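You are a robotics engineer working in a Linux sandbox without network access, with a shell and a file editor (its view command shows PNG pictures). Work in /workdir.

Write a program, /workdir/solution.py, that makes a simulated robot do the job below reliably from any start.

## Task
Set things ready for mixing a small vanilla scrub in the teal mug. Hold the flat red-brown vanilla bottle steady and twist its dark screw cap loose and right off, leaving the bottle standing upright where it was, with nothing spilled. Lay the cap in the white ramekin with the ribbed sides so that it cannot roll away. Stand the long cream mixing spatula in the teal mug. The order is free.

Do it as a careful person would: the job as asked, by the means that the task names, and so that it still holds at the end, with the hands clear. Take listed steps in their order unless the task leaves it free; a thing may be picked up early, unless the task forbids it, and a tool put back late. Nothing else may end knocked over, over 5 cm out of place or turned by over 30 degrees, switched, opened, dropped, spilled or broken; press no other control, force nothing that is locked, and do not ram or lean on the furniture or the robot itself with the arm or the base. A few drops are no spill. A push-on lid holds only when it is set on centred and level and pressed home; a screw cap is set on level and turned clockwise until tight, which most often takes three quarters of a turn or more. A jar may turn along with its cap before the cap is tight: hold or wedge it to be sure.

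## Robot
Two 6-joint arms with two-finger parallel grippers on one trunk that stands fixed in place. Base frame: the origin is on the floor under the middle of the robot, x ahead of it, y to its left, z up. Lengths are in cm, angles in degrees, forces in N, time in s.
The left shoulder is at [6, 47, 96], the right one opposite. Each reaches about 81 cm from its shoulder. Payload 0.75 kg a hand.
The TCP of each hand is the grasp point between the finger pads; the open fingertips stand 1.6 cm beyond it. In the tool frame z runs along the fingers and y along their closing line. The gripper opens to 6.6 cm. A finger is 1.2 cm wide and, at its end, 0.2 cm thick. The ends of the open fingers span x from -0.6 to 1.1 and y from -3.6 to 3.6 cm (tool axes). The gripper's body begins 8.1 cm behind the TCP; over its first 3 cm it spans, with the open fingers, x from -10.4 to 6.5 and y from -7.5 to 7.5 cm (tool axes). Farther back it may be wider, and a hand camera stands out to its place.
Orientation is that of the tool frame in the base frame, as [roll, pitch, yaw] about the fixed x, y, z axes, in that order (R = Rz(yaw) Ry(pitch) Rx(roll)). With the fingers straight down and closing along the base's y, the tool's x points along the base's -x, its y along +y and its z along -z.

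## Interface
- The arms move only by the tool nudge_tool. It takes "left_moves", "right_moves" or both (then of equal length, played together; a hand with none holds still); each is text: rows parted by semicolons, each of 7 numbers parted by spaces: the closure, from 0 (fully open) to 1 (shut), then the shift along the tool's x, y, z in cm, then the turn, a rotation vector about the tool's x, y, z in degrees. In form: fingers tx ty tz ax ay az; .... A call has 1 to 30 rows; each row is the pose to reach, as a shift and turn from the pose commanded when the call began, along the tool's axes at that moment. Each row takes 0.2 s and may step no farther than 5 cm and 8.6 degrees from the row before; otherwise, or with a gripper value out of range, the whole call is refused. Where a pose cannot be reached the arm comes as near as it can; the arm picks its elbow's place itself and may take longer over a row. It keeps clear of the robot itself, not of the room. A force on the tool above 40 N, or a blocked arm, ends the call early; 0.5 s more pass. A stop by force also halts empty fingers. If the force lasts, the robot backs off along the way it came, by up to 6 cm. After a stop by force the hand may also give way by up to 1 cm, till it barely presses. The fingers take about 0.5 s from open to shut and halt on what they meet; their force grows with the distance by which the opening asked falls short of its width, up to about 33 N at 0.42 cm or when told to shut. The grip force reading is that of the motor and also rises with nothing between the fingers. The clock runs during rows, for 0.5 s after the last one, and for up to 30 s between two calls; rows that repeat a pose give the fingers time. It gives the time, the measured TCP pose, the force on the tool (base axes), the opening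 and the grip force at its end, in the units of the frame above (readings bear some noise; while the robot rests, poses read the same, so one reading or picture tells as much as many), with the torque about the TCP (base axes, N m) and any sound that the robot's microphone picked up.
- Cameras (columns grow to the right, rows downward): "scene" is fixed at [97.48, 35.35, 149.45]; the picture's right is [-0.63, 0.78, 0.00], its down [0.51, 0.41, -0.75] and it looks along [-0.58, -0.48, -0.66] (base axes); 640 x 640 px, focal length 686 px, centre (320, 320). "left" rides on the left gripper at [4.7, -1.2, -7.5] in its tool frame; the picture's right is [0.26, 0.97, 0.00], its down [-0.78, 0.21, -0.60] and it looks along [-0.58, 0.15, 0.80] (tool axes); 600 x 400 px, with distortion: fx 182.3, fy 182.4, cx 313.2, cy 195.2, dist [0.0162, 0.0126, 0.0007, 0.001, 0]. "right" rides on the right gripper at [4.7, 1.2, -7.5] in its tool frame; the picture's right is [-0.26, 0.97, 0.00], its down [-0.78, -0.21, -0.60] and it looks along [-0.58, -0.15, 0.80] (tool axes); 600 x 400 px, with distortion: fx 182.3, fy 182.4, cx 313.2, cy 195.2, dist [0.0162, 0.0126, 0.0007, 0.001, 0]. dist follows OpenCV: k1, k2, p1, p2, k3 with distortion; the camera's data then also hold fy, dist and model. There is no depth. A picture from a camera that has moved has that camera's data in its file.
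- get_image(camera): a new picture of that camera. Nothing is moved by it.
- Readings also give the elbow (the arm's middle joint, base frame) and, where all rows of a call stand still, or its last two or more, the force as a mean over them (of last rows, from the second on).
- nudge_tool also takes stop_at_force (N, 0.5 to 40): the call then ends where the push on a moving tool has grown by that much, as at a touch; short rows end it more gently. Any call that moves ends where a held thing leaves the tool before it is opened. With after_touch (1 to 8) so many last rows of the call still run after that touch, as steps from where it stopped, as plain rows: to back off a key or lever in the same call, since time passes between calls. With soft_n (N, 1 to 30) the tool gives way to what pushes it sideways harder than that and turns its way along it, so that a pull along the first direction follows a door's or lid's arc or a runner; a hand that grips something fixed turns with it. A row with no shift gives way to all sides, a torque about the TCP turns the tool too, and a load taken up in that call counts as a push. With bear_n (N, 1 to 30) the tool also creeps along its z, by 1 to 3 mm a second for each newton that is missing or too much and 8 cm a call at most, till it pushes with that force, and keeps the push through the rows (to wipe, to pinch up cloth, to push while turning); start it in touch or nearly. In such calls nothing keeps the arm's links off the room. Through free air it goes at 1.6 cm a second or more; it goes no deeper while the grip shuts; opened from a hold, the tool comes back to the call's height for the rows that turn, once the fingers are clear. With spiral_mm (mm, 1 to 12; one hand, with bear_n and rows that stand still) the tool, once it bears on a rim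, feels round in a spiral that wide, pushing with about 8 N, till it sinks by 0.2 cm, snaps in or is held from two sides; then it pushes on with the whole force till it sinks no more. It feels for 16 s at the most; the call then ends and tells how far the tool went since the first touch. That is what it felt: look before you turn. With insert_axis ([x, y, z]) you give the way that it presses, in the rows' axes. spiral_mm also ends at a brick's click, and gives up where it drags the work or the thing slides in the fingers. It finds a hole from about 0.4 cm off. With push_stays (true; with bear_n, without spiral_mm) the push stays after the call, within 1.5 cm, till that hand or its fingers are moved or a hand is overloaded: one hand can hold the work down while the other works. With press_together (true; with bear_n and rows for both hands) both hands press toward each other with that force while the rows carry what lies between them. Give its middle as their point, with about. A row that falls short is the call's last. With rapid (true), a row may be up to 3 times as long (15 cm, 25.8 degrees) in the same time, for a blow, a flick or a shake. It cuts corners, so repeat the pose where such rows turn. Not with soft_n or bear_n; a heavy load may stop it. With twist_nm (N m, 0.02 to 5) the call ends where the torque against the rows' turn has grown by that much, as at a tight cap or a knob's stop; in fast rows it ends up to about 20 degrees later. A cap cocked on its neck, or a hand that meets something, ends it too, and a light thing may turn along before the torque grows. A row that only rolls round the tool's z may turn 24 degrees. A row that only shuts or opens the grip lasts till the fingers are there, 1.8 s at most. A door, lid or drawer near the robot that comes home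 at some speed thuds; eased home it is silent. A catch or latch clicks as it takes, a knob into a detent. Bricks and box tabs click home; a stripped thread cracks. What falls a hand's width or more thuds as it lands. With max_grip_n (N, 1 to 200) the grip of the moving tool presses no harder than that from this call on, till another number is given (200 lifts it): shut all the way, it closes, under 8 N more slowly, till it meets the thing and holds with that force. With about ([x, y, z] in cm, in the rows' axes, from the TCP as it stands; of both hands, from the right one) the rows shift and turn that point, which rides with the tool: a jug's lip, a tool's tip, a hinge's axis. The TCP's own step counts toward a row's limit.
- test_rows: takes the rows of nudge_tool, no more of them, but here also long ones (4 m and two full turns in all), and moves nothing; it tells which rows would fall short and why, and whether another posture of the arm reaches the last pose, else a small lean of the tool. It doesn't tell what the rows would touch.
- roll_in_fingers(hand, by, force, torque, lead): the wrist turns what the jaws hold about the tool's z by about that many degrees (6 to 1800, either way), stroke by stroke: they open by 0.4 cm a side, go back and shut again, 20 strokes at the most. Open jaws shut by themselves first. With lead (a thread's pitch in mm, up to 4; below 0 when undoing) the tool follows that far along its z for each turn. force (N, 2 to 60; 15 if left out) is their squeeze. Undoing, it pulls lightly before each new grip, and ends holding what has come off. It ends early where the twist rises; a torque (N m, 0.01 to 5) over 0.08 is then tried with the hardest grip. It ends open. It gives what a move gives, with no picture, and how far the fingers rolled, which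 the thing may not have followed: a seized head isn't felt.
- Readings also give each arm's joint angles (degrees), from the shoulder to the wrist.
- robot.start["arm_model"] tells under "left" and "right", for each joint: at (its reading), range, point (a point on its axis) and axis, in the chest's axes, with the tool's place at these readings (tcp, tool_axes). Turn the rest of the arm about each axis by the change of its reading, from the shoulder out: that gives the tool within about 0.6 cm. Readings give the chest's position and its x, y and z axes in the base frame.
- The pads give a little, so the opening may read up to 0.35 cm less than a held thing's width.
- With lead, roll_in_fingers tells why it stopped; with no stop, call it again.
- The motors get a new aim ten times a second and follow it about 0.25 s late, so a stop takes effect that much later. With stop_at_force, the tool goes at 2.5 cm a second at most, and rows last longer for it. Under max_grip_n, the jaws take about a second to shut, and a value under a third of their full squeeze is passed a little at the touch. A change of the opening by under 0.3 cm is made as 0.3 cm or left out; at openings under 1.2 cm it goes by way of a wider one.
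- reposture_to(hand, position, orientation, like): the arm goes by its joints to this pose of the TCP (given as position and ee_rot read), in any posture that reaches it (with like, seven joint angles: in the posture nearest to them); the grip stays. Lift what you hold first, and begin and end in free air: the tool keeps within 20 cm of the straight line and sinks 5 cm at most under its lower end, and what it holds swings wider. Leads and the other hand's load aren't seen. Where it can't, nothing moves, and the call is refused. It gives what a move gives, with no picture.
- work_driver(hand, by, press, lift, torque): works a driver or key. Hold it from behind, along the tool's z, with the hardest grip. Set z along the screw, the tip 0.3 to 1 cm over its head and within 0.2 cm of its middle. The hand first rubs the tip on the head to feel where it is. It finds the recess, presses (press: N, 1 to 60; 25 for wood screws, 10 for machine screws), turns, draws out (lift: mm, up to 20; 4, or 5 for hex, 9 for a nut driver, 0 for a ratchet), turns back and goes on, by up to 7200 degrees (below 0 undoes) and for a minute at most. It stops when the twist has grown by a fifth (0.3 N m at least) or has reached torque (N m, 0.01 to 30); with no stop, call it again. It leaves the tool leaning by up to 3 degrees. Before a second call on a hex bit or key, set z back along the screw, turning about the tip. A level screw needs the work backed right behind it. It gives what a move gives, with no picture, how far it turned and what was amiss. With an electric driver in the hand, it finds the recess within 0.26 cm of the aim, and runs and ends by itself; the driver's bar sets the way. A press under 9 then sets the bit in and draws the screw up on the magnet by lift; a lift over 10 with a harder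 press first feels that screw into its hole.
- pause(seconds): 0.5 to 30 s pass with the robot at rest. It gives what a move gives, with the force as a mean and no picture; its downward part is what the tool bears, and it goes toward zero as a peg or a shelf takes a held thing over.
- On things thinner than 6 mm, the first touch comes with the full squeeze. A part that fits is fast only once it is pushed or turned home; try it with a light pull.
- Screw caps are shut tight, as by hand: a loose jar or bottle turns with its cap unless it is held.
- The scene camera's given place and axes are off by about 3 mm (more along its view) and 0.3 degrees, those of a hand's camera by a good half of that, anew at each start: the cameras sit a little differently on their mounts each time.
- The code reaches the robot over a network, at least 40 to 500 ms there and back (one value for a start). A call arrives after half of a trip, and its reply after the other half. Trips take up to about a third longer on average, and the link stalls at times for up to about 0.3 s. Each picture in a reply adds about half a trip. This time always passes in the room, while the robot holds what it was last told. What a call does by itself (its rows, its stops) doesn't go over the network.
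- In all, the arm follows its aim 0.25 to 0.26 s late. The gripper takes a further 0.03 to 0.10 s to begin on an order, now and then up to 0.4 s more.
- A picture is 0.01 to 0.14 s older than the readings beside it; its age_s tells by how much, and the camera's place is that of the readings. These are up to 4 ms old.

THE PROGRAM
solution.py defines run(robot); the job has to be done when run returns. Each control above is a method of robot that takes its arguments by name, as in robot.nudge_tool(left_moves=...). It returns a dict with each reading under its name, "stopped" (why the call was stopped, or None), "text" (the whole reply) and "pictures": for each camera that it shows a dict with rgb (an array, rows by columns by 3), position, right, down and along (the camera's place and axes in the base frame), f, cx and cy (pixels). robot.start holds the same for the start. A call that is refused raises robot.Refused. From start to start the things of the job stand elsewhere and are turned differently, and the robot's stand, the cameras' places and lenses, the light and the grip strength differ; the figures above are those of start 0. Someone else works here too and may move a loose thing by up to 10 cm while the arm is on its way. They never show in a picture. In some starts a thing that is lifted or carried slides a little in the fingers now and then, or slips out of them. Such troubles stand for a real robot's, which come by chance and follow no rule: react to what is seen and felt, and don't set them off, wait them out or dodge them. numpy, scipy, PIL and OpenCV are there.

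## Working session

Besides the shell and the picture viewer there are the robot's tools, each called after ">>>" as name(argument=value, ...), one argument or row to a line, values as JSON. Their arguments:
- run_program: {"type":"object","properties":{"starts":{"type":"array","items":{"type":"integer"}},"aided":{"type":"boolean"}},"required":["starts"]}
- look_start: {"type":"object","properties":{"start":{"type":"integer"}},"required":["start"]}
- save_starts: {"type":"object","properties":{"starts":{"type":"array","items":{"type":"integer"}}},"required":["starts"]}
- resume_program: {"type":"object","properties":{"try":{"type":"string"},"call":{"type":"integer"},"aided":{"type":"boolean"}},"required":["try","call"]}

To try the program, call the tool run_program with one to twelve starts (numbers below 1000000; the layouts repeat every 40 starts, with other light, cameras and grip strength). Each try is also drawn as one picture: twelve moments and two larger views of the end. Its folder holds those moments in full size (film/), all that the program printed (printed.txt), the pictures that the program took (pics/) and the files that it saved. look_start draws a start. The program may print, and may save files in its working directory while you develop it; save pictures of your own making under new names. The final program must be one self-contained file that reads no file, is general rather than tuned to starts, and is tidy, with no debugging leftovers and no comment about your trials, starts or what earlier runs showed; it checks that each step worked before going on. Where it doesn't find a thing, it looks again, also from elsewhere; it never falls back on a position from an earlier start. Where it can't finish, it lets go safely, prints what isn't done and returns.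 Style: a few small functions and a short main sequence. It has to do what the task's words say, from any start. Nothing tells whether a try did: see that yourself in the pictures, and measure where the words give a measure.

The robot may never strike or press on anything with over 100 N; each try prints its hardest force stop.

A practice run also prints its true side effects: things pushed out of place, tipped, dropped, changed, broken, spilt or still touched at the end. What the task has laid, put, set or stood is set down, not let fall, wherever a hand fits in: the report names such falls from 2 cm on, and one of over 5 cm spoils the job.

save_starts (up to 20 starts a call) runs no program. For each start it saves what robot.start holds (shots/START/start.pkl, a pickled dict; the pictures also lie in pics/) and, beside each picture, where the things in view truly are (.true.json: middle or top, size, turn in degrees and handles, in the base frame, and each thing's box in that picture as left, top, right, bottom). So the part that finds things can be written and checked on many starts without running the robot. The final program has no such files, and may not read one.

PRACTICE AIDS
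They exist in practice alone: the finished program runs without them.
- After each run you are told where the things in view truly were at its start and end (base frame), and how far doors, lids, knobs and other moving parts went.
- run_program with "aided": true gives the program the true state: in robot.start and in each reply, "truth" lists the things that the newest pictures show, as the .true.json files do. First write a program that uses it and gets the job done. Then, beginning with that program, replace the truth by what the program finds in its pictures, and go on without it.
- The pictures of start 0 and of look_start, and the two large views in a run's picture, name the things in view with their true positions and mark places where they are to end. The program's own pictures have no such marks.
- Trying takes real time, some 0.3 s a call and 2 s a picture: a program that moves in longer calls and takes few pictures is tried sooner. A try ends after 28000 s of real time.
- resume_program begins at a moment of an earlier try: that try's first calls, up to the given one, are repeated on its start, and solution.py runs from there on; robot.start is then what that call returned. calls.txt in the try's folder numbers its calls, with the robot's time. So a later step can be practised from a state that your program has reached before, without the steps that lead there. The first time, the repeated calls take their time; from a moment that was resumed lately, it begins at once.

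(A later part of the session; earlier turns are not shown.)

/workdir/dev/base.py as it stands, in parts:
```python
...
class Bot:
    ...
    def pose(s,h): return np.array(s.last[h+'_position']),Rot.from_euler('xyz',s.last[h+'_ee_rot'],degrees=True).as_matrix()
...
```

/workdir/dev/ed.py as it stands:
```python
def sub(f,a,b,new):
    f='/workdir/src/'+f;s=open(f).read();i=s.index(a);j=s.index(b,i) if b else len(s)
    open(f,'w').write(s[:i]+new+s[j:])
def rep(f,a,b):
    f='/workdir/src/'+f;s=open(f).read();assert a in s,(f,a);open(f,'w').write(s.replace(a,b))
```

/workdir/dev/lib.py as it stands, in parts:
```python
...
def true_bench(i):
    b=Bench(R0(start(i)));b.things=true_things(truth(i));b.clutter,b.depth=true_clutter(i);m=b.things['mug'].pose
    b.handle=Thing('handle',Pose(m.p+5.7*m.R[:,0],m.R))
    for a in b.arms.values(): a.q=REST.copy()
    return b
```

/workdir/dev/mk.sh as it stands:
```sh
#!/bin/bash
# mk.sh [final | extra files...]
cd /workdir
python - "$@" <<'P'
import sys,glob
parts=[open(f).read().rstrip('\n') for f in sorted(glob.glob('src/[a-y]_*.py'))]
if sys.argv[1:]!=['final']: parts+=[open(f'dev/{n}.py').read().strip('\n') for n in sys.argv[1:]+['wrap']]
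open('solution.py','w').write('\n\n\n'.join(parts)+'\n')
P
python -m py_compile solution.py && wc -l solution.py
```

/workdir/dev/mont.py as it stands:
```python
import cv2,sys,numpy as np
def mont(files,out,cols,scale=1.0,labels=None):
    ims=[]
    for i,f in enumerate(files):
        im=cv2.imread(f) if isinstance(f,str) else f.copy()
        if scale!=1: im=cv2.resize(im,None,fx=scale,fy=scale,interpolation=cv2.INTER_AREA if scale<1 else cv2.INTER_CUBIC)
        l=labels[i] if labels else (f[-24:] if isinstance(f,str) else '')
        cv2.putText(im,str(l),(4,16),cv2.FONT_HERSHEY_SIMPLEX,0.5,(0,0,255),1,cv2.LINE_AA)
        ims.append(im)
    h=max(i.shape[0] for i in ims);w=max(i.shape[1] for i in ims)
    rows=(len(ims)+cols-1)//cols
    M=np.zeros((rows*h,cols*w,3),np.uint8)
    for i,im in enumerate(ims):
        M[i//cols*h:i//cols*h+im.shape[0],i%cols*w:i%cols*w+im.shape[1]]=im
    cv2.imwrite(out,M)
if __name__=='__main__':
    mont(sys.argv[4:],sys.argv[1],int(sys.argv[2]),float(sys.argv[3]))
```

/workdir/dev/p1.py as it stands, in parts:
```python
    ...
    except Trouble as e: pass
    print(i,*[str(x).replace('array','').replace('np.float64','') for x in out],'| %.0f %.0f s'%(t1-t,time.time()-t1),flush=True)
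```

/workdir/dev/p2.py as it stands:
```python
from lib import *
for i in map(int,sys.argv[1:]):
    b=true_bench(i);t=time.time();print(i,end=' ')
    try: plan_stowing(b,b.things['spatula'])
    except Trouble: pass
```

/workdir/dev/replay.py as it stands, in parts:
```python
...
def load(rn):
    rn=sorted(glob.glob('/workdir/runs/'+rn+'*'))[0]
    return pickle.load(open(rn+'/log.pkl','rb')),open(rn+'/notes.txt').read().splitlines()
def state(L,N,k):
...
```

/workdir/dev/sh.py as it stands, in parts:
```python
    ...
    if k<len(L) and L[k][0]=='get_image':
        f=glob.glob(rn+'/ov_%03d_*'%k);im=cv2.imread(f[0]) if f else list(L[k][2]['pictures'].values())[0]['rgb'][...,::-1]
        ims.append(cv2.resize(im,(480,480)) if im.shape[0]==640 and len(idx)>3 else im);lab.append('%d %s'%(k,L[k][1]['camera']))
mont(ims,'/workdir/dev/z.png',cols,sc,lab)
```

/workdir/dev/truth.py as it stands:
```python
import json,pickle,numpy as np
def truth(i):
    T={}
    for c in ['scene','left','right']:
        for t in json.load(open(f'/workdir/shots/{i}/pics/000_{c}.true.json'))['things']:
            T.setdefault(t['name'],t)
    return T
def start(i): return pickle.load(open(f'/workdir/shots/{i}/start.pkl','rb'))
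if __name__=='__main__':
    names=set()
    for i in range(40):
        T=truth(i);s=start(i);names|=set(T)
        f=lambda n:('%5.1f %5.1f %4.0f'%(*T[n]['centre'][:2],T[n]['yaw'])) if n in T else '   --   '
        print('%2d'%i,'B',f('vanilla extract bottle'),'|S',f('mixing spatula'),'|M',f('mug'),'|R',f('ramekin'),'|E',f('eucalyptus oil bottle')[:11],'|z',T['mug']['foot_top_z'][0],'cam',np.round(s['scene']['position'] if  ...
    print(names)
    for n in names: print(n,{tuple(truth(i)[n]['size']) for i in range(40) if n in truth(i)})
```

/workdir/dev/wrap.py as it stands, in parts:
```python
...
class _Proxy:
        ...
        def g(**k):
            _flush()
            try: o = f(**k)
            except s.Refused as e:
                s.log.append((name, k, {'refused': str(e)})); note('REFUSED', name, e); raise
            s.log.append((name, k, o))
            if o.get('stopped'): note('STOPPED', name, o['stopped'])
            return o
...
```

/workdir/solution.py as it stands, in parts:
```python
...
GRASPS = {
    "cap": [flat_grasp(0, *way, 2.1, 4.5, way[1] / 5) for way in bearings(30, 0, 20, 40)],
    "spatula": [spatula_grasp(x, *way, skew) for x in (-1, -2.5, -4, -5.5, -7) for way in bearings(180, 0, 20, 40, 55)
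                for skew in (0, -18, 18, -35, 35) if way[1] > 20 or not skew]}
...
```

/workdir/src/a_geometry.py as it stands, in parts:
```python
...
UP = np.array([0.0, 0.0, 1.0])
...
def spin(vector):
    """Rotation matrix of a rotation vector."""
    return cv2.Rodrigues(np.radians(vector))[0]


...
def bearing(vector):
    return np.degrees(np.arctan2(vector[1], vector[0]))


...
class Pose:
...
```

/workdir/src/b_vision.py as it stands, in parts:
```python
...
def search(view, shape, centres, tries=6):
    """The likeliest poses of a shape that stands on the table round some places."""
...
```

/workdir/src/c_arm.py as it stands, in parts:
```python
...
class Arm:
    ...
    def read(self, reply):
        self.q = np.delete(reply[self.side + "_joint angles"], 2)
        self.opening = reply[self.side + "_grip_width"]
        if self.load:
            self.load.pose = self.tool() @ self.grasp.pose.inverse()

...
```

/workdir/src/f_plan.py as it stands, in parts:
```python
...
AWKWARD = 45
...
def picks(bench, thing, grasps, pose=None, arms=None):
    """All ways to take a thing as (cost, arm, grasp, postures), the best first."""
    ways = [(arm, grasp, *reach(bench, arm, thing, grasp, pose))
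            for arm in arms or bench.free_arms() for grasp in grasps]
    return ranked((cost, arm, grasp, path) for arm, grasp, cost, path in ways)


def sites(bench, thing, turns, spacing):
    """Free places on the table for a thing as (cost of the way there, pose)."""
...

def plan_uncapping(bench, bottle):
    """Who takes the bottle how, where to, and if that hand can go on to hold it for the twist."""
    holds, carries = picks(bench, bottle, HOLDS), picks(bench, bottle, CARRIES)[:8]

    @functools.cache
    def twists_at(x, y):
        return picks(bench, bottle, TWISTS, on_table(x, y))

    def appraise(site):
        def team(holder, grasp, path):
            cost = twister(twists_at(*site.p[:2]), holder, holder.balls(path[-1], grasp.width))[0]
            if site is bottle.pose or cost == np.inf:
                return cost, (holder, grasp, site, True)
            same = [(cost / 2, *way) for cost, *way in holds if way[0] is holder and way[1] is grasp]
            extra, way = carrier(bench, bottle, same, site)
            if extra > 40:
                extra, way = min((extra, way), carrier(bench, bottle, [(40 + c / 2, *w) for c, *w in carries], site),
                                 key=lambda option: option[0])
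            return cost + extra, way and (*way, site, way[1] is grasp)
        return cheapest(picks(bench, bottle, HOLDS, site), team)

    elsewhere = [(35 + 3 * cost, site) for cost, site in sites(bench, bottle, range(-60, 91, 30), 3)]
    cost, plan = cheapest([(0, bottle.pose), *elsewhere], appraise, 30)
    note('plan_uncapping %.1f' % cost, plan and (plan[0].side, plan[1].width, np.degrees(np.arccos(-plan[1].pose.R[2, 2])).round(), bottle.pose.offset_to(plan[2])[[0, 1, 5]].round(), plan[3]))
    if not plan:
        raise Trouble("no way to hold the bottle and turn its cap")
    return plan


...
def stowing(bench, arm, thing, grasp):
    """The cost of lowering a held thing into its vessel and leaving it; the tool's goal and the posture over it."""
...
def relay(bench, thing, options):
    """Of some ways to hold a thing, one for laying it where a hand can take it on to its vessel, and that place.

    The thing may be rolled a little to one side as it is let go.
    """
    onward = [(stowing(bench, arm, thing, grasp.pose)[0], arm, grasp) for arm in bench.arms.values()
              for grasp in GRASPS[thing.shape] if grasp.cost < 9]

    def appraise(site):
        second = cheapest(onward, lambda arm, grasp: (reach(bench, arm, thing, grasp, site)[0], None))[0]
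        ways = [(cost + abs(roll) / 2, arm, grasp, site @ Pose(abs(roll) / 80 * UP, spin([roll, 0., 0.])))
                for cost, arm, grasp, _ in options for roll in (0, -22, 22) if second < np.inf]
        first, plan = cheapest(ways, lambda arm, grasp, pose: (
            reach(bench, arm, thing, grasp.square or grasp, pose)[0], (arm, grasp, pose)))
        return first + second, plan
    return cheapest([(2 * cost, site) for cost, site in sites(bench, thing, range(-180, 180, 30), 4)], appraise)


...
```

```bash
cd /workdir/dev; cat > p5.py <<'E'
from lib import *
for i in map(int,sys.argv[1:]):
    b=true_bench(i);T=b.things['spatula'];L,R=b.arms.values()
    S=sites(b,T,range(-180,180,30),4);print(len(S))
    D=lambda g:(g.pose.p[0].round(),np.degrees(np.arccos(-g.pose.R[2,2])).round(),bearing(g.pose.R[:,2]).round())
    n=0
    for c,s in sorted(S,key=lambda o:o[0]):
        r=picks(b,T,GRASPS['spatula'],s,[R])
        if r:
            l=[(round(o[0]),ro,*D(o[2])) for ro in(0,-22,22,-35,35) for o in picks(b,T,GRASPS['spatula'],s@Pose(abs(ro)/80*UP,spin([ro,0.,0.])),[L])[:2]]
            print(s.p[:2],bearing(s.R[:,0]).round(),'R',round(r[0][0]),D(r[0][2]),'L',l);n+=1
            if n>22: break
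E
timeout 400 python p5.py 29 | sed 's/np.float64//g;s/[()]//g;s/\.0//g'
```

```text
274
[60. -3.] -101 R 32 3, 40, 180 L [5, 35, -5, 20, 0, 16, 35, -2, 30, 0]
[56. -3.] -101 R 42 3, 55, 180 L [5, 22, -5, 20, 0, 7, 22, -6, 20, 0, 9, 35, -7, 0, 180, 14, 35, -5, 20, 0]
[60. -3.] -131 R 42 -2, 40, 180 L []
[60. -7.] -101 R 15 3, 40, 180 L [17, 35, -8, 20, 0, 34, 35, -8, 30, 0]
[56. -7.] -101 R 18 3, 40, 180 L [13, 22, -6, 30, 0, 13, 22, -8, 30, 0, 12, 35, -5, 40, 0, 15, 35, -3, 40, 0]
[64. -3.] 19 R 63 -8, 20, 0 L []
[ 56. -11.] -71 R 24 3, 30, 180 L [23, 0, -8, 40, 0, 24, 0, -8, 40, 0]
[68. -3.] -131 R 52 3, 55, 180 L []
[60. -7.] -131 R 53 -2, 30, 180 L []
[64. -7.] -131 R 14 0, 40, 180 L []
[ 60. -11.] -101 R 7 -2, 40, 180 L []
[ 64. -11.] -101 R 39 3, 55, 180 L []
[64. -3.] 49 R 43 -2, 40, 0 L []
[ 56. -11.] -101 R 8 -2, 40, 180 L [16, 35, -6, 40, 0, 17, 35, -8, 40, 0]
[68. -7.] -131 R 25 3, 40, 180 L []
[68.  1.] 49 R 41 -8, 40, 0 L []
[64. -7.] -161 R 30 0, 40, 180 L []
[64. -7.] 19 R 22 -6, 20, 0 L []
[ 56. -15.] -71 R 4 -3, 30, 180 L []
[60. -3.] 79 R 6 -5, 40, 0 L [25, -35, 3, 30, 180, 31, -35, 3, 20, 180]
[ 60. -11.] -131 R 10 -3, 40, 180 L []
[ 64. -11.] -131 R 8 -1, 40, 180 L []
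[ 56. -11.] -131 R 20 3, 30, 180 L []
```

```bash
cd /workdir/dev; python - <<'E'
from ed import *
rep('f_plan.py','''    onward = [(stowing(bench, arm, thing, grasp.pose)[0], arm, grasp) for arm in bench.arms.values()
              for grasp in GRASPS[thing.shape] if grasp.cost < 9]
''','''    onward = []
    for arm in bench.arms.values():
        costs = {grasp: stowing(bench, arm, thing, grasp.pose)[0] for grasp in GRASPS[thing.shape] if grasp.cost < 9}
        after_regrasp = min(costs.values()) + 2 * AWKWARD
        onward += [(min(costs.get(grasp, np.inf), after_regrasp), arm, grasp) for grasp in GRASPS[thing.shape]]
''')
E
time python p2.py 29 32 0 25 | sed 's/np.float64//g'; cd ..; bash dev/mk.sh
```

```text
29 plan_stowing 228.4 spatula ('left', (-2.0), (30.0), ((35.0), (0.0)), array([ -4.,  -7., -30.]))
32 plan_stowing 164.1 spatula ('left', (-4.0), (20.0), ((-50.0), (5.0)), array([-15., -17., -90.]))
0 plan_stowing 88.2 spatula ('left', (-4.0), (0.0), None, array([   7.,  -12., -118.]))
25 plan_stowing 94.0 spatula ('left', (-2.0), (40.0), None, array([-20.,   8., -90.]))
1543 solution.py
real	0m25.887s
user	0m25.797s
sys	0m0.097s
```

>>> run_program(
  starts=[40,42,43,44,46,68],
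  aided=true,
)

```text
start 40: the program ran to its end; ended at 246 s after 208 calls; force stops 0; side effects: none; picture: runs/019_start40/film.png
truly, at the start (base frame, cm): vanilla extract bottle middle [51.0, -3.7, 81.1], turned 7.0 degrees; vanilla cap middle [51.0, -3.7, 85.8], turned 7.0 degrees; table ramekin top [39.0, 10.3, 76.8], turned 83.0 degrees; mixing spatula middle [49.3, 17.5, 76.2], turned 132.0 degrees; mug middle [67.6, -21.6, 80.7], turned -40.0 degrees; ramekin middle [39.0, 10.3, 78.3], turned 83.0 degrees; lid middle [55.9, 24.0, 83.4], turned -25.0 degrees; eucalyptus oil bottle middle [55.9, 24.0, 80.0], turned -25.0 degrees
truly, at the end (base frame, cm): vanilla extract bottle middle [50.4, -4.1, 81.1], turned 9.0 degrees; vanilla cap middle [39.2, 10.3, 77.5], turned 31.0 degrees; table ramekin top [38.6, 9.5, 76.8], turned 82.0 degrees; mixing spatula middle [64.6, -21.5, 83.9], turned 43.0 degrees; mug middle [67.6, -21.6, 80.7], turned -40.0 degrees; lid middle [55.9, 24.0, 83.4], turned -25.0 degrees; ramekin middle [38.6, 9.5, 78.3], turned 82.0 degrees; eucalyptus oil bottle middle [55.9, 24.0, 80.0], turned -25.0 degrees; gift jar lid middle [64.7, 31.5, 81.1], turned -5.0 degrees; small gift jar middle [64.7, 31.5, 78.8], turned -5.0 degrees; gift jar lid middle [67.5, 18.0, 81.1], turned -45.0 degrees
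truly, parts that move: dial turns from 0 (shut) to 355 (open) degrees: 0 at the start, 0 to 0 on the way, 0 at the end
Trouble: the ramekin is no longer where it was
Trouble: the cap is not seen in the ramekin
Done.

start 42: the program ran to its end; ended at 166 s after 135 calls; force stops 0; side effects: none; picture: runs/019_start42/film.png
truly, at the start (base frame, cm): vanilla extract bottle middle [50.8, 7.8, 81.1], turned -131.0 degrees; vanilla cap middle [50.8, 7.8, 85.8], turned -131.0 degrees; table ramekin top [30.1, 12.9, 76.8], turned -4.0 degrees; mixing spatula middle [50.6, 19.2, 76.2], turned 148.0 degrees; mug middle [51.4, -6.1, 80.7], turned 17.0 degrees; ramekin middle [30.1, 12.9, 78.3], turned -4.0 degrees; lid middle [48.8, 31.1, 83.4], turned -25.0 degrees; eucalyptus oil bottle middle [48.8, 31.1, 80.0], turned -25.0 degrees; gift jar lid middle [60.5, 25.1, 81.1], turned -45.0 degrees; gift jar lid middle [57.6, 38.5, 81.1], turned -5.0 degrees
truly, at the end (base frame, cm): vanilla extract bottle middle [51.3, 8.0, 81.1], turned -131.0 degrees; vanilla cap middle [51.3, 8.0, 85.8], turned -131.0 degrees; mixing spatula middle [51.1, -7.8, 83.9], turned 163.0 degrees; mug middle [50.8, -6.7, 80.7], turned 20.0 degrees; ramekin middle [30.1, 12.9, 78.3], turned -4.0 degrees; gift jar lid middle [60.5, 25.1, 81.1], turned -45.0 degrees; small gift jar middle [60.5, 25.1, 78.8], turned -45.0 degrees; lid middle [48.8, 31.1, 83.4], turned -25.0 degrees; eucalyptus oil bottle middle [48.8, 31.1, 80.0], turned -25.0 degrees; lid middle [71.8, 20.2, 83.4], turned -60.0 degrees; tea tree oil bottle middle [71.8, 20.2, 80.0], turned -60.0 degrees; lid middle [79.2, 17.7, 83.4], turned -35.0 degrees; lavender oil bottle middle [79.2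, 17.7, 80.0], turned -35.0 degrees; gift jar lid middle [57.6, 38.5, 81.1], turned -5.0 degrees; small gift jar middle [57.6, 38.5, 78.8], turned -5.0 degrees; metal screw band middle [87.4, 2.4, 76.8], turned -15.0 degrees
Trouble: the spatula is no longer where it was
Trouble: no way to turn the cap
Trouble: no way to turn the cap
Not done

start 43: the program ran to its end; ended at 123 s after 81 calls; force stops 1, the hardest at 40 N; side effects: none; picture: runs/019_start43/film.png
truly, at the start (base frame, cm): vanilla extract bottle middle [44.1, 9.8, 81.1], turned -178.0 degrees; vanilla cap middle [44.1, 9.8, 85.8], turned -178.0 degrees; table ramekin top [31.5, 15.6, 76.8], turned 128.0 degrees; mixing spatula middle [58.3, 17.2, 76.2], turned 131.0 degrees; mug middle [61.8, -6.6, 80.7], turned -2.0 degrees; lid middle [48.8, 31.1, 83.4], turned -25.0 degrees; eucalyptus oil bottle middle [48.8, 31.1, 80.0], turned -25.0 degrees; ramekin middle [31.5, 15.6, 78.3], turned 128.0 degrees; gift jar lid middle [57.6, 38.5, 81.1], turned -5.0 degrees; gift jar lid middle [60.5, 25.1, 81.1], turned -45.0 degrees; small gift jar middle [57.6, 38.5, 78.8], turned -5.0 degrees; small gift jar middle [60.5, 25.1, 78.8], turned -45.0 degrees; lid middle [71.8, 20.2, 83.4], turned -60.0 degrees; dial middle [67.2, 49.5, 80.8], turned to 0.0 degrees (shut 0.0, open 355.0); tea tree oil bottle middle [71.8, 20.2, 80.0], turned -60.0 degrees; white sugar tub lid middle [76.4, 37.5, 83.2], turned -51.0 degrees
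truly, at the end (base frame, cm): vanilla extract bottle middle [44.1, 9.8, 81.1], turned -178.0 degrees; vanilla cap middle [44.1, 9.8, 85.8], turned -178.0 degrees; mixing spatula middle [58.3, 16.8, 76.2], turned 132.0 degrees; mug middle [61.8, -6.6, 80.7], turned -2.0 degrees; lid middle [71.8, 20.2, 83.4], turned -60.0 degrees; gift jar lid middle [60.5, 25.1, 81.1], turned -45.0 degrees; tea tree oil bottle middle [71.8, 20.2, 80.0], turned -60.0 degrees; small gift jar middle [60.5, 25.1, 78.8], turned -45.0 degrees; lid middle [79.2, 17.7, 83.4], turned -35.0 degrees; lavender oil bottle middle [79.2, 17.7, 80.0], turned -35.0 degrees; lid middle [48.8, 31.1, 83.4], turned -25.0 degrees; eucalyptus oil bottle middle [48.8, 31.1, 80.0], turned -25.0 degrees; gift jar lid middle [57.6, 38.5, 81.1], turned -5.0 degrees; small gift jar middle [57.6, 38.5, 78.8], turned -5.0 degrees; white sugar tub lid middle [76.4, 37.5, 83.2], turned -51.0 degrees; white sugar tub middle [76.4, 37.5, 79.8], turned -51.0 degrees
truly, parts that move: dial turns from 0 (shut) to 355 (open) degrees: 0 at the start, 0 to 0 on the way, 0 at the end
Trouble: cannot find the ramekin
Trouble: the spatula is no longer where it was
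Trouble: the left arm was stopped: stopped in row 8 (left hand): the held thing left the tool; the commanded pose is now the measured one
Not done

start 44: the program ran to its end; ended at 348 s after 275 calls; force stops 0; side effects: none; picture: runs/019_start44/film.png
truly, at the start (base frame, cm): vanilla extract bottle middle [58.7, 13.9, 81.1], turned -105.0 degrees; vanilla cap middle [58.7, 13.9, 85.8], turned -105.0 degrees; table ramekin top [38.3, 7.4, 76.8], turned -160.0 degrees; mixing spatula middle [48.8, 23.2, 76.2], turned -143.0 degrees; mug middle [61.9, -7.0, 80.7], turned 88.0 degrees; ramekin middle [38.3, 7.4, 78.3], turned -160.0 degrees; lid middle [48.8, 31.1, 83.4], turned -25.0 degrees; eucalyptus oil bottle middle [48.8, 31.1, 80.0], turned -25.0 degrees
truly, at the end (base frame, cm): vanilla extract bottle middle [58.5, 14.0, 81.1], turned -106.0 degrees; vanilla cap middle [38.2, 8.2, 77.5], turned -130.0 degrees; table ramekin top [38.3, 7.4, 76.8], turned -160.0 degrees; mixing spatula middle [60.3, -7.5, 83.9], turned -43.0 degrees; mug middle [61.9, -7.0, 80.7], turned 88.0 degrees; lid middle [48.8, 31.1, 83.4], turned -25.0 degrees; eucalyptus oil bottle middle [48.8, 31.1, 80.0], turned -25.0 degrees; gift jar lid middle [57.6, 38.5, 81.1], turned -5.0 degrees; ramekin middle [38.3, 7.4, 78.3], turned -160.0 degrees; gift jar lid middle [60.5, 25.1, 81.1], turned -45.0 degrees; small gift jar middle [60.5, 25.1, 78.8], turned -45.0 degrees
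truly, parts that move: dial turns from 0 (shut) to 355 (open) degrees: 0 at the start, 0 to 0 on the way, 0 at the end
Done.

start 46: the program ran to its end; ended at 228 s after 199 calls; force stops 2, the hardest at 40 N; side effects: none; picture: runs/019_start46/film.png
truly, at the start (base frame, cm): vanilla extract bottle middle [39.7, 0.3, 81.1], turned -85.0 degrees; vanilla cap middle [39.7, 0.3, 85.8], turned -85.0 degrees; table ramekin top [40.1, 15.0, 76.8], turned 29.0 degrees; mixing spatula middle [48.8, 5.0, 76.2], turned 0.0 degrees; mug middle [43.8, -9.2, 80.7], turned 170.0 degrees; ramekin middle [40.1, 15.0, 78.3], turned 29.0 degrees; lid middle [51.5, 12.5, 83.4], turned -70.0 degrees; eucalyptus oil bottle middle [51.5, 12.5, 80.0], turned -70.0 degrees; gift jar lid middle [55.5, 0.0, 81.1], turned -90.0 degrees; lid middle [60.0, -11.5, 83.4], turned -105.0 degrees; small gift jar middle [55.5, 0.0, 78.8], turned -90.0 degrees; tea tree oil bottle middle [60.0, -11.5, 80.0], turned -105.0 degrees; gift jar lid middle [63.0, 11.5, 81.1], turned -50.0 degrees
truly, at the end (base frame, cm): vanilla extract bottle middle [40.1, 0.2, 81.1], turned -81.0 degrees; vanilla cap middle [40.1, 0.2, 86.1], turned -145.0 degrees; table ramekin top [40.1, 15.0, 76.8], turned 29.0 degrees; mixing spatula middle [45.3, -11.5, 83.9], turned 78.0 degrees; mug middle [43.8, -9.2, 80.7], turned 170.0 degrees; ramekin middle [40.1, 15.0, 78.3], turned 29.0 degrees; lid middle [51.5, 12.5, 83.4], turned -70.0 degrees; eucalyptus oil bottle middle [51.5, 12.5, 80.0], turned -70.0 degrees; gift jar lid middle [55.5, 0.0, 81.1], turned -90.0 degrees; small gift jar middle [55.5, 0.0, 78.8], turned -90.0 degrees; lid middle [60.0, -11.5, 83.4],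 turned -105.0 degrees; tea tree oil bottle middle [60.0, -11.5, 80.0], turned -105.0 degrees; gift jar lid middle [63.0, 11.5, 81.1], turned -50.0 degrees; small gift jar middle [63.0, 11.5, 78.8], turned -50.0 degrees; lid middle [63.5, -18.5, 83.4], turned -80.0 degrees; lavender oil bottle middle [63.5, -18.5, 80.0], turned -80.0 degrees
Trouble: the capped is no longer where it was
Trouble: the capped is no longer where it was
Trouble: row 1 steps farther than a row can; nothing moved
Not done

start 68: the program ran to its end; ended at 143 s after 135 calls; force stops 0; side effects: none; picture: runs/019_start68/film.png
truly, at the start (base frame, cm): vanilla extract bottle middle [51.8, -2.3, 81.1], turned -153.0 degrees; vanilla cap middle [51.8, -2.3, 85.8], turned -153.0 degrees; table ramekin top [38.4, 1.8, 76.8], turned 76.0 degrees; mixing spatula middle [59.2, 9.8, 76.2], turned 45.0 degrees; mug middle [48.3, -14.0, 80.7], turned 154.0 degrees; ramekin middle [38.4, 1.8, 78.3], turned 76.0 degrees; lid middle [55.9, 17.0, 83.4], turned -25.0 degrees; eucalyptus oil bottle middle [55.9, 17.0, 80.0], turned -25.0 degrees
truly, at the end (base frame, cm): vanilla extract bottle middle [51.8, -2.3, 81.1], turned -153.0 degrees; vanilla cap middle [51.8, -2.3, 85.8], turned -153.0 degrees; table ramekin top [38.4, 1.8, 76.8], turned 76.0 degrees; mixing spatula middle [49.6, -12.8, 83.9], turned -85.0 degrees; mug middle [48.3, -14.0, 80.7], turned 154.0 degrees; ramekin middle [38.4, 1.8, 78.3], turned 76.0 degrees; lid middle [55.9, 17.0, 83.4], turned -25.0 degrees; eucalyptus oil bottle middle [55.9, 17.0, 80.0], turned -25.0 degrees; gift jar lid middle [67.5, 11.0, 81.1], turned -45.0 degrees; small gift jar middle [67.5, 11.0, 78.8],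 turned -45.0 degrees; gift jar lid middle [64.7, 24.4, 81.1], turned -5.0 degrees; small gift jar middle [64.7, 24.4, 78.8], turned -5.0 degrees; lid middle [78.8, 6.0, 83.4], turned -60.0 degrees; tea tree oil bottle middle [78.8, 6.0, 80.0], turned -60.0 degrees; lid middle [86.3, 3.6, 83.4], turned -35.0 degrees; lavender oil bottle middle [86.3, 3.6, 80.0], turned -35.0 degrees
truly, parts that move: dial turns from 0 (shut) to 355 (open) degrees: 0 at the start, 0 to 0 on the way, 0 at the end
Trouble: the spatula is no longer where it was
Trouble: the spatula is no longer where it was
Trouble: the spatula is not seen in the mug
Not done
```

```bash
cd /workdir; cat > dev/nt.py <<'E'
import sys,glob,re
# nt.py RUNPREFIX [a-b]: key notes, or all notes in a range of calls
for rn in sorted(glob.glob('/workdir/runs/'+sys.argv[1]+'*')):
    print('==',rn.split('/')[-1]);L=open(rn+'/notes.txt').read().splitlines()
    for n,l in enumerate(L):
        m=re.match(r'\[(\d+)\] (\S+)',l)
        if len(sys.argv)>2:
            a,b=map(int,sys.argv[2].split('-'));ok=m and a<=int(m[1])<=b
        else:
            nxt=L[n+1] if n+1<len(L) else ''
            ok=not m or m[2] in('plan_stowing','plan_uncapping','took','TROUBLE','STOPPED','REFUSED','stow','set','cpu','Traceback') or ('TROUBLE' in nxt) or (m[2]=='hanging' and not re.search(r'hanging \[[ -]*[06]\. +0\.\]',l)) or (m[2]=='put_in' and 'None' not in l)
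        if ok:
            l=re.sub(r'np\.float64|array|[()]','',l);l=re.sub(r' +',' ',l).replace('[ ','[').replace('; the commanded pose is now the measured one','')
            if m and m[2]=='look' and len(sys.argv)<4: l=re.sub(r'\[[^\[]*?\] (\[[^\[]*\])$',r'\1',l)
            print(l[:150])
E
python dev/nt.py 019
```

```text
== 019_start40
[17] plan_stowing 85.0 spatula 'left', -4.0, 0.0, None, [7., -13., -118.]
[30] took spatula 1.13 [0.06 -0.05 -0.4 -0.29 0.02 0.19]
[34] put_in inf [56. 5. 76.28]
[45] set [0.19 -0.06 -0.27 -0.17 -0.62 0.05] 1.13
[50] plan_stowing 19.0 spatula 'right', -8.0, 40.0, None, None
[65] took spatula 1.3 [0.01 0.28 0.22 0.43 -0.66 0.13]
[69] hanging [0. -1.] [2035. 82. 1032.] [1938. 83. 1238.]
[78] hanging [6. -1.] [2482. -45. 600.] [2812. -47. 597.]
[81] stow [0.04 0.06 0.09 0.01 -0.14 0.12]
[90] plan_uncapping 29.1 'left', 4.6, 75.0, [0., 0., 0.], True
[102] took capped 4.54 [-0.01 0.07 0.01 0.41 -0.21 -0.32]
[158] look right ramekin 0.71 0.26 [38.71 10.81 76. ]
[158] TROUBLE the ramekin is no longer where it was
[180] stow [-0.2 -0.05 -0.3 -0.46 0.16 0.4 ]
[187] cap_in scene 0.7899008
[187] TROUBLE the cap is not seen in the ramekin
[208] cpu 24
== 019_start42
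[17] plan_stowing 13.5 spatula 'left', -3.0, 20.0, None, None
[23] look left spatula 0.24 0.00 [50.11 19.08 76. ]
[23] TROUBLE the spatula is no longer where it was
[43] plan_stowing 6.6 spatula 'left', -4.0, 0.0, None, None
[56] took spatula 1.16 [0.14 -0.19 -0.18 -0.25 -0.72 0. ]
[71] stow [-0.15 -0.03 -0.27 0.25 0.1 -0.3 ]
[80] plan_uncapping 100.7 'right', 2.5, 42.0, [0., 0., 0.], True
[94] took capped 2.48 [0.17 -0.2 -0.1 -0.54 0.09 -0.06]
[95] TROUBLE no way to turn the cap
[117] plan_uncapping 83.4 'right', 2.5, 42.0, [0., 0., 0.], True
[130] took capped 2.48 [0.07 0.08 0.07 0.49 -0.01 -0.11]
[131] TROUBLE no way to turn the cap
[135] cpu 39
== 019_start43
[17] TROUBLE cannot find the ramekin
[34] plan_stowing 43.5 spatula 'left', -5.0, 20.0, None, [-7., 0., 30.]
[45] look left spatula 1.00 0.25 [58.89 16.97 76. ]
[45] TROUBLE the spatula is no longer where it was
[67] plan_stowing 44.0 spatula 'left', -6.0, 20.0, None, None
[77] took spatula 1.28 [0.15 -0.09 -0.43 0.17 -0.35 0.04]
[78] STOPPED nudge_tool stopped in row 8 left hand: the held thing left the tool
[78] TROUBLE the left arm was stopped: stopped in row 8 left hand: the held thing left the tool
[81] STOPPED nudge_tool stopped in row 3 left hand: the force on the tool passed its limit at 40 N the readings are from after the stop
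[81] cpu 28
== 019_start44
[17] plan_stowing 43.7 spatula 'left', -2.0, 30.0, None, [-9., -2., -0.]
[28] took spatula 1.01 [0.13 -0.08 -0.29 -0.08 -0.08 0.2 ]
[32] hanging [0. -2.] [877. 3320. -56.] [694. 7594. -108.]
[32] put_in inf [40. 21. 76.]
[39] set [0. -0.05 -0.19 -0.14 -0.01 -0.04] 1.01
[43] plan_stowing 10.1 spatula 'left', -6.0, 0.0, None, None
[54] took spatula 1.26 [-0.06 -0.08 -0.48 -0.15 0.14 -0.58]
[58] hanging [-6. 1.] [378. 5626. -181.] [643. 6274. -87.]
[58] put_in inf [40. 21. 76.]
[64] set [-0.24 -0.01 -0.39 0.16 0.5 0.21] 1.26
[68] plan_stowing 10.1 spatula 'left', -6.0, 0.0, None, None
[79] took spatula 1.2 [-0. -0.09 -0.48 -0.24 -0.11 0.35]
[83] hanging [-12. 0.] [580. 5424. -205.] [509. 6125. -85.]
[83] put_in inf [40. 21. 76.]
[88] hanging [0. -1.] [342. 6017. -31.] [304. 6256. -3.]
[92] set [-0.06 0. -0.09 0.02 0.1 0.1 ] 1.2
[96] plan_stowing 10.1 spatula 'left', -6.0, 0.0, None, None
[107] took spatula 1.2 [-0.1 -0.03 -0.64 0.02 0.23 0.02]
[113] REFUSED reposture_to it found no way there; nothing moved
[125] stow [-0.01 -0.04 -0.19 0.2 0.22 0.09]
[136] plan_uncapping 120.5 'left', 4.6, 25.0, [-6., -3., -0.], False
[148] took capped 4.56 [0.15 -0.04 0.13 -0.22 -0.38 -0.13]
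[153] set [0.12 -0.19 0.12 -0.22 -0.49 -0.28] 4.56
[159] plan_uncapping 17.3 'right', 2.5, 75.0, [0., 0., 0.], True
[177] took capped 2.48 [-0.03 0.05 -0.06 -0.34 -0.03 -0.13]
[236] stow [-0.06 0.02 -0.09 0.11 -0.13 -0.29]
[263] took bottle 4.56 [-0. 0.03 -0.08 0.26 0.17 0.09]
[268] set [-0.12 0.09 -0.1 0.35 0.34 -0.24] 4.56
[275] cpu 47
== 019_start46
[17] plan_stowing 26.3 spatula 'left', -3.0, 0.0, None, None
[29] took spatula 1.05 [-0.04 -0.1 -0.17 -0.24 -0.16 0.2 ]
[35] REFUSED reposture_to it found no way there; nothing moved
[49] stow [0.1 -0.07 0.4 -0.04 -0.38 0.23]
[58] plan_uncapping 40.9 'left', 2.5, 42.0, [0., 0., 0.], True
[63] look left capped 1.00 0.30 [39.57 -0.55 76. ]
[63] TROUBLE the capped is no longer where it was
[84] plan_uncapping 40.7 'left', 2.5, 42.0, [0., 0., 0.], True
[93] look left capped 1.00 0.30 [39.5 -0.41 76. ]
[93] TROUBLE the capped is no longer where it was
[114] plan_uncapping 40.6 'left', 2.5, 42.0, [0., 0., 0.], True
[126] took capped 2.48 [-0.06 -0. 0. -0.28 0.08 0.09]
[195] REFUSED nudge_tool row 1 steps farther than a row can; nothing moved
[195] TROUBLE row 1 steps farther than a row can; nothing moved
[197] STOPPED nudge_tool stopped in row 3 right hand: the force on the tool passed its limit at 40 N the readings are from after the stop hand on the 
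[199] STOPPED nudge_tool stopped in row 6 left hand: the force on the tool passed its limit at 40 N the readings are from after the stop hand on the o
[199] cpu 22
== 019_start68
[17] plan_stowing 80.6 spatula 'left', -5.0, 40.0, -50.0, 5.0, None
[25] look left spatula 0.71 0.18 [59.09 10.27 76. ]
[25] TROUBLE the spatula is no longer where it was
[46] plan_stowing 87.5 spatula 'left', -4.0, 30.0, -50.0, 0.0, None
[56] look left spatula 0.61 0.30 [51.65 3.92 76. ]
[56] TROUBLE the spatula is no longer where it was
[77] plan_stowing 86.0 spatula 'left', -4.0, 30.0, -50.0, 0.0, None
[89] took spatula 1.15 [0.38 -0.15 0.02 -0.42 -0.58 0.36]
[103] hanging [0. -2.] [1133. 3659. 145.] [974. 4914. 85.]
[109] REFUSED reposture_to it found no way there; nothing moved
[124] stow [0.16 -0.19 1.3 -1.09 -0.21 0.35]
[131] spatula_in 0.60319
[131] TROUBLE the spatula is not seen in the mug
[135] cpu 27
```

```bash
cd /workdir/dev; cat > sm.py <<'E'
import sys,glob,cv2
from mont import mont
# sm.py cols scale RUN:idx,idx ...
ims=[];lab=[]
for a in sys.argv[3:]:
    r,ks=a.split(':');r=r.replace('_','_start');rn=glob.glob('/workdir/runs/'+r)[0]
    for k in ks.split(','):
        im=cv2.imread(glob.glob(rn+'/ov_%03d_*'%int(k))[0])
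        ims.append(cv2.resize(im,(400,400),interpolation=cv2.INTER_AREA) if im.shape[0]==640 and len(sys.argv[2])<4 else im);lab.append(r[9:]+' '+k)
mont(ims,'/workdir/dev/z.png',int(sys.argv[1]),float(sys.argv[2]),lab)
E
python sm.py 3 1 019_40:158 019_42:23 019_43:45 019_46:63,93 019_68:25,56 019_40:186,187
```

```text
(no output)
```

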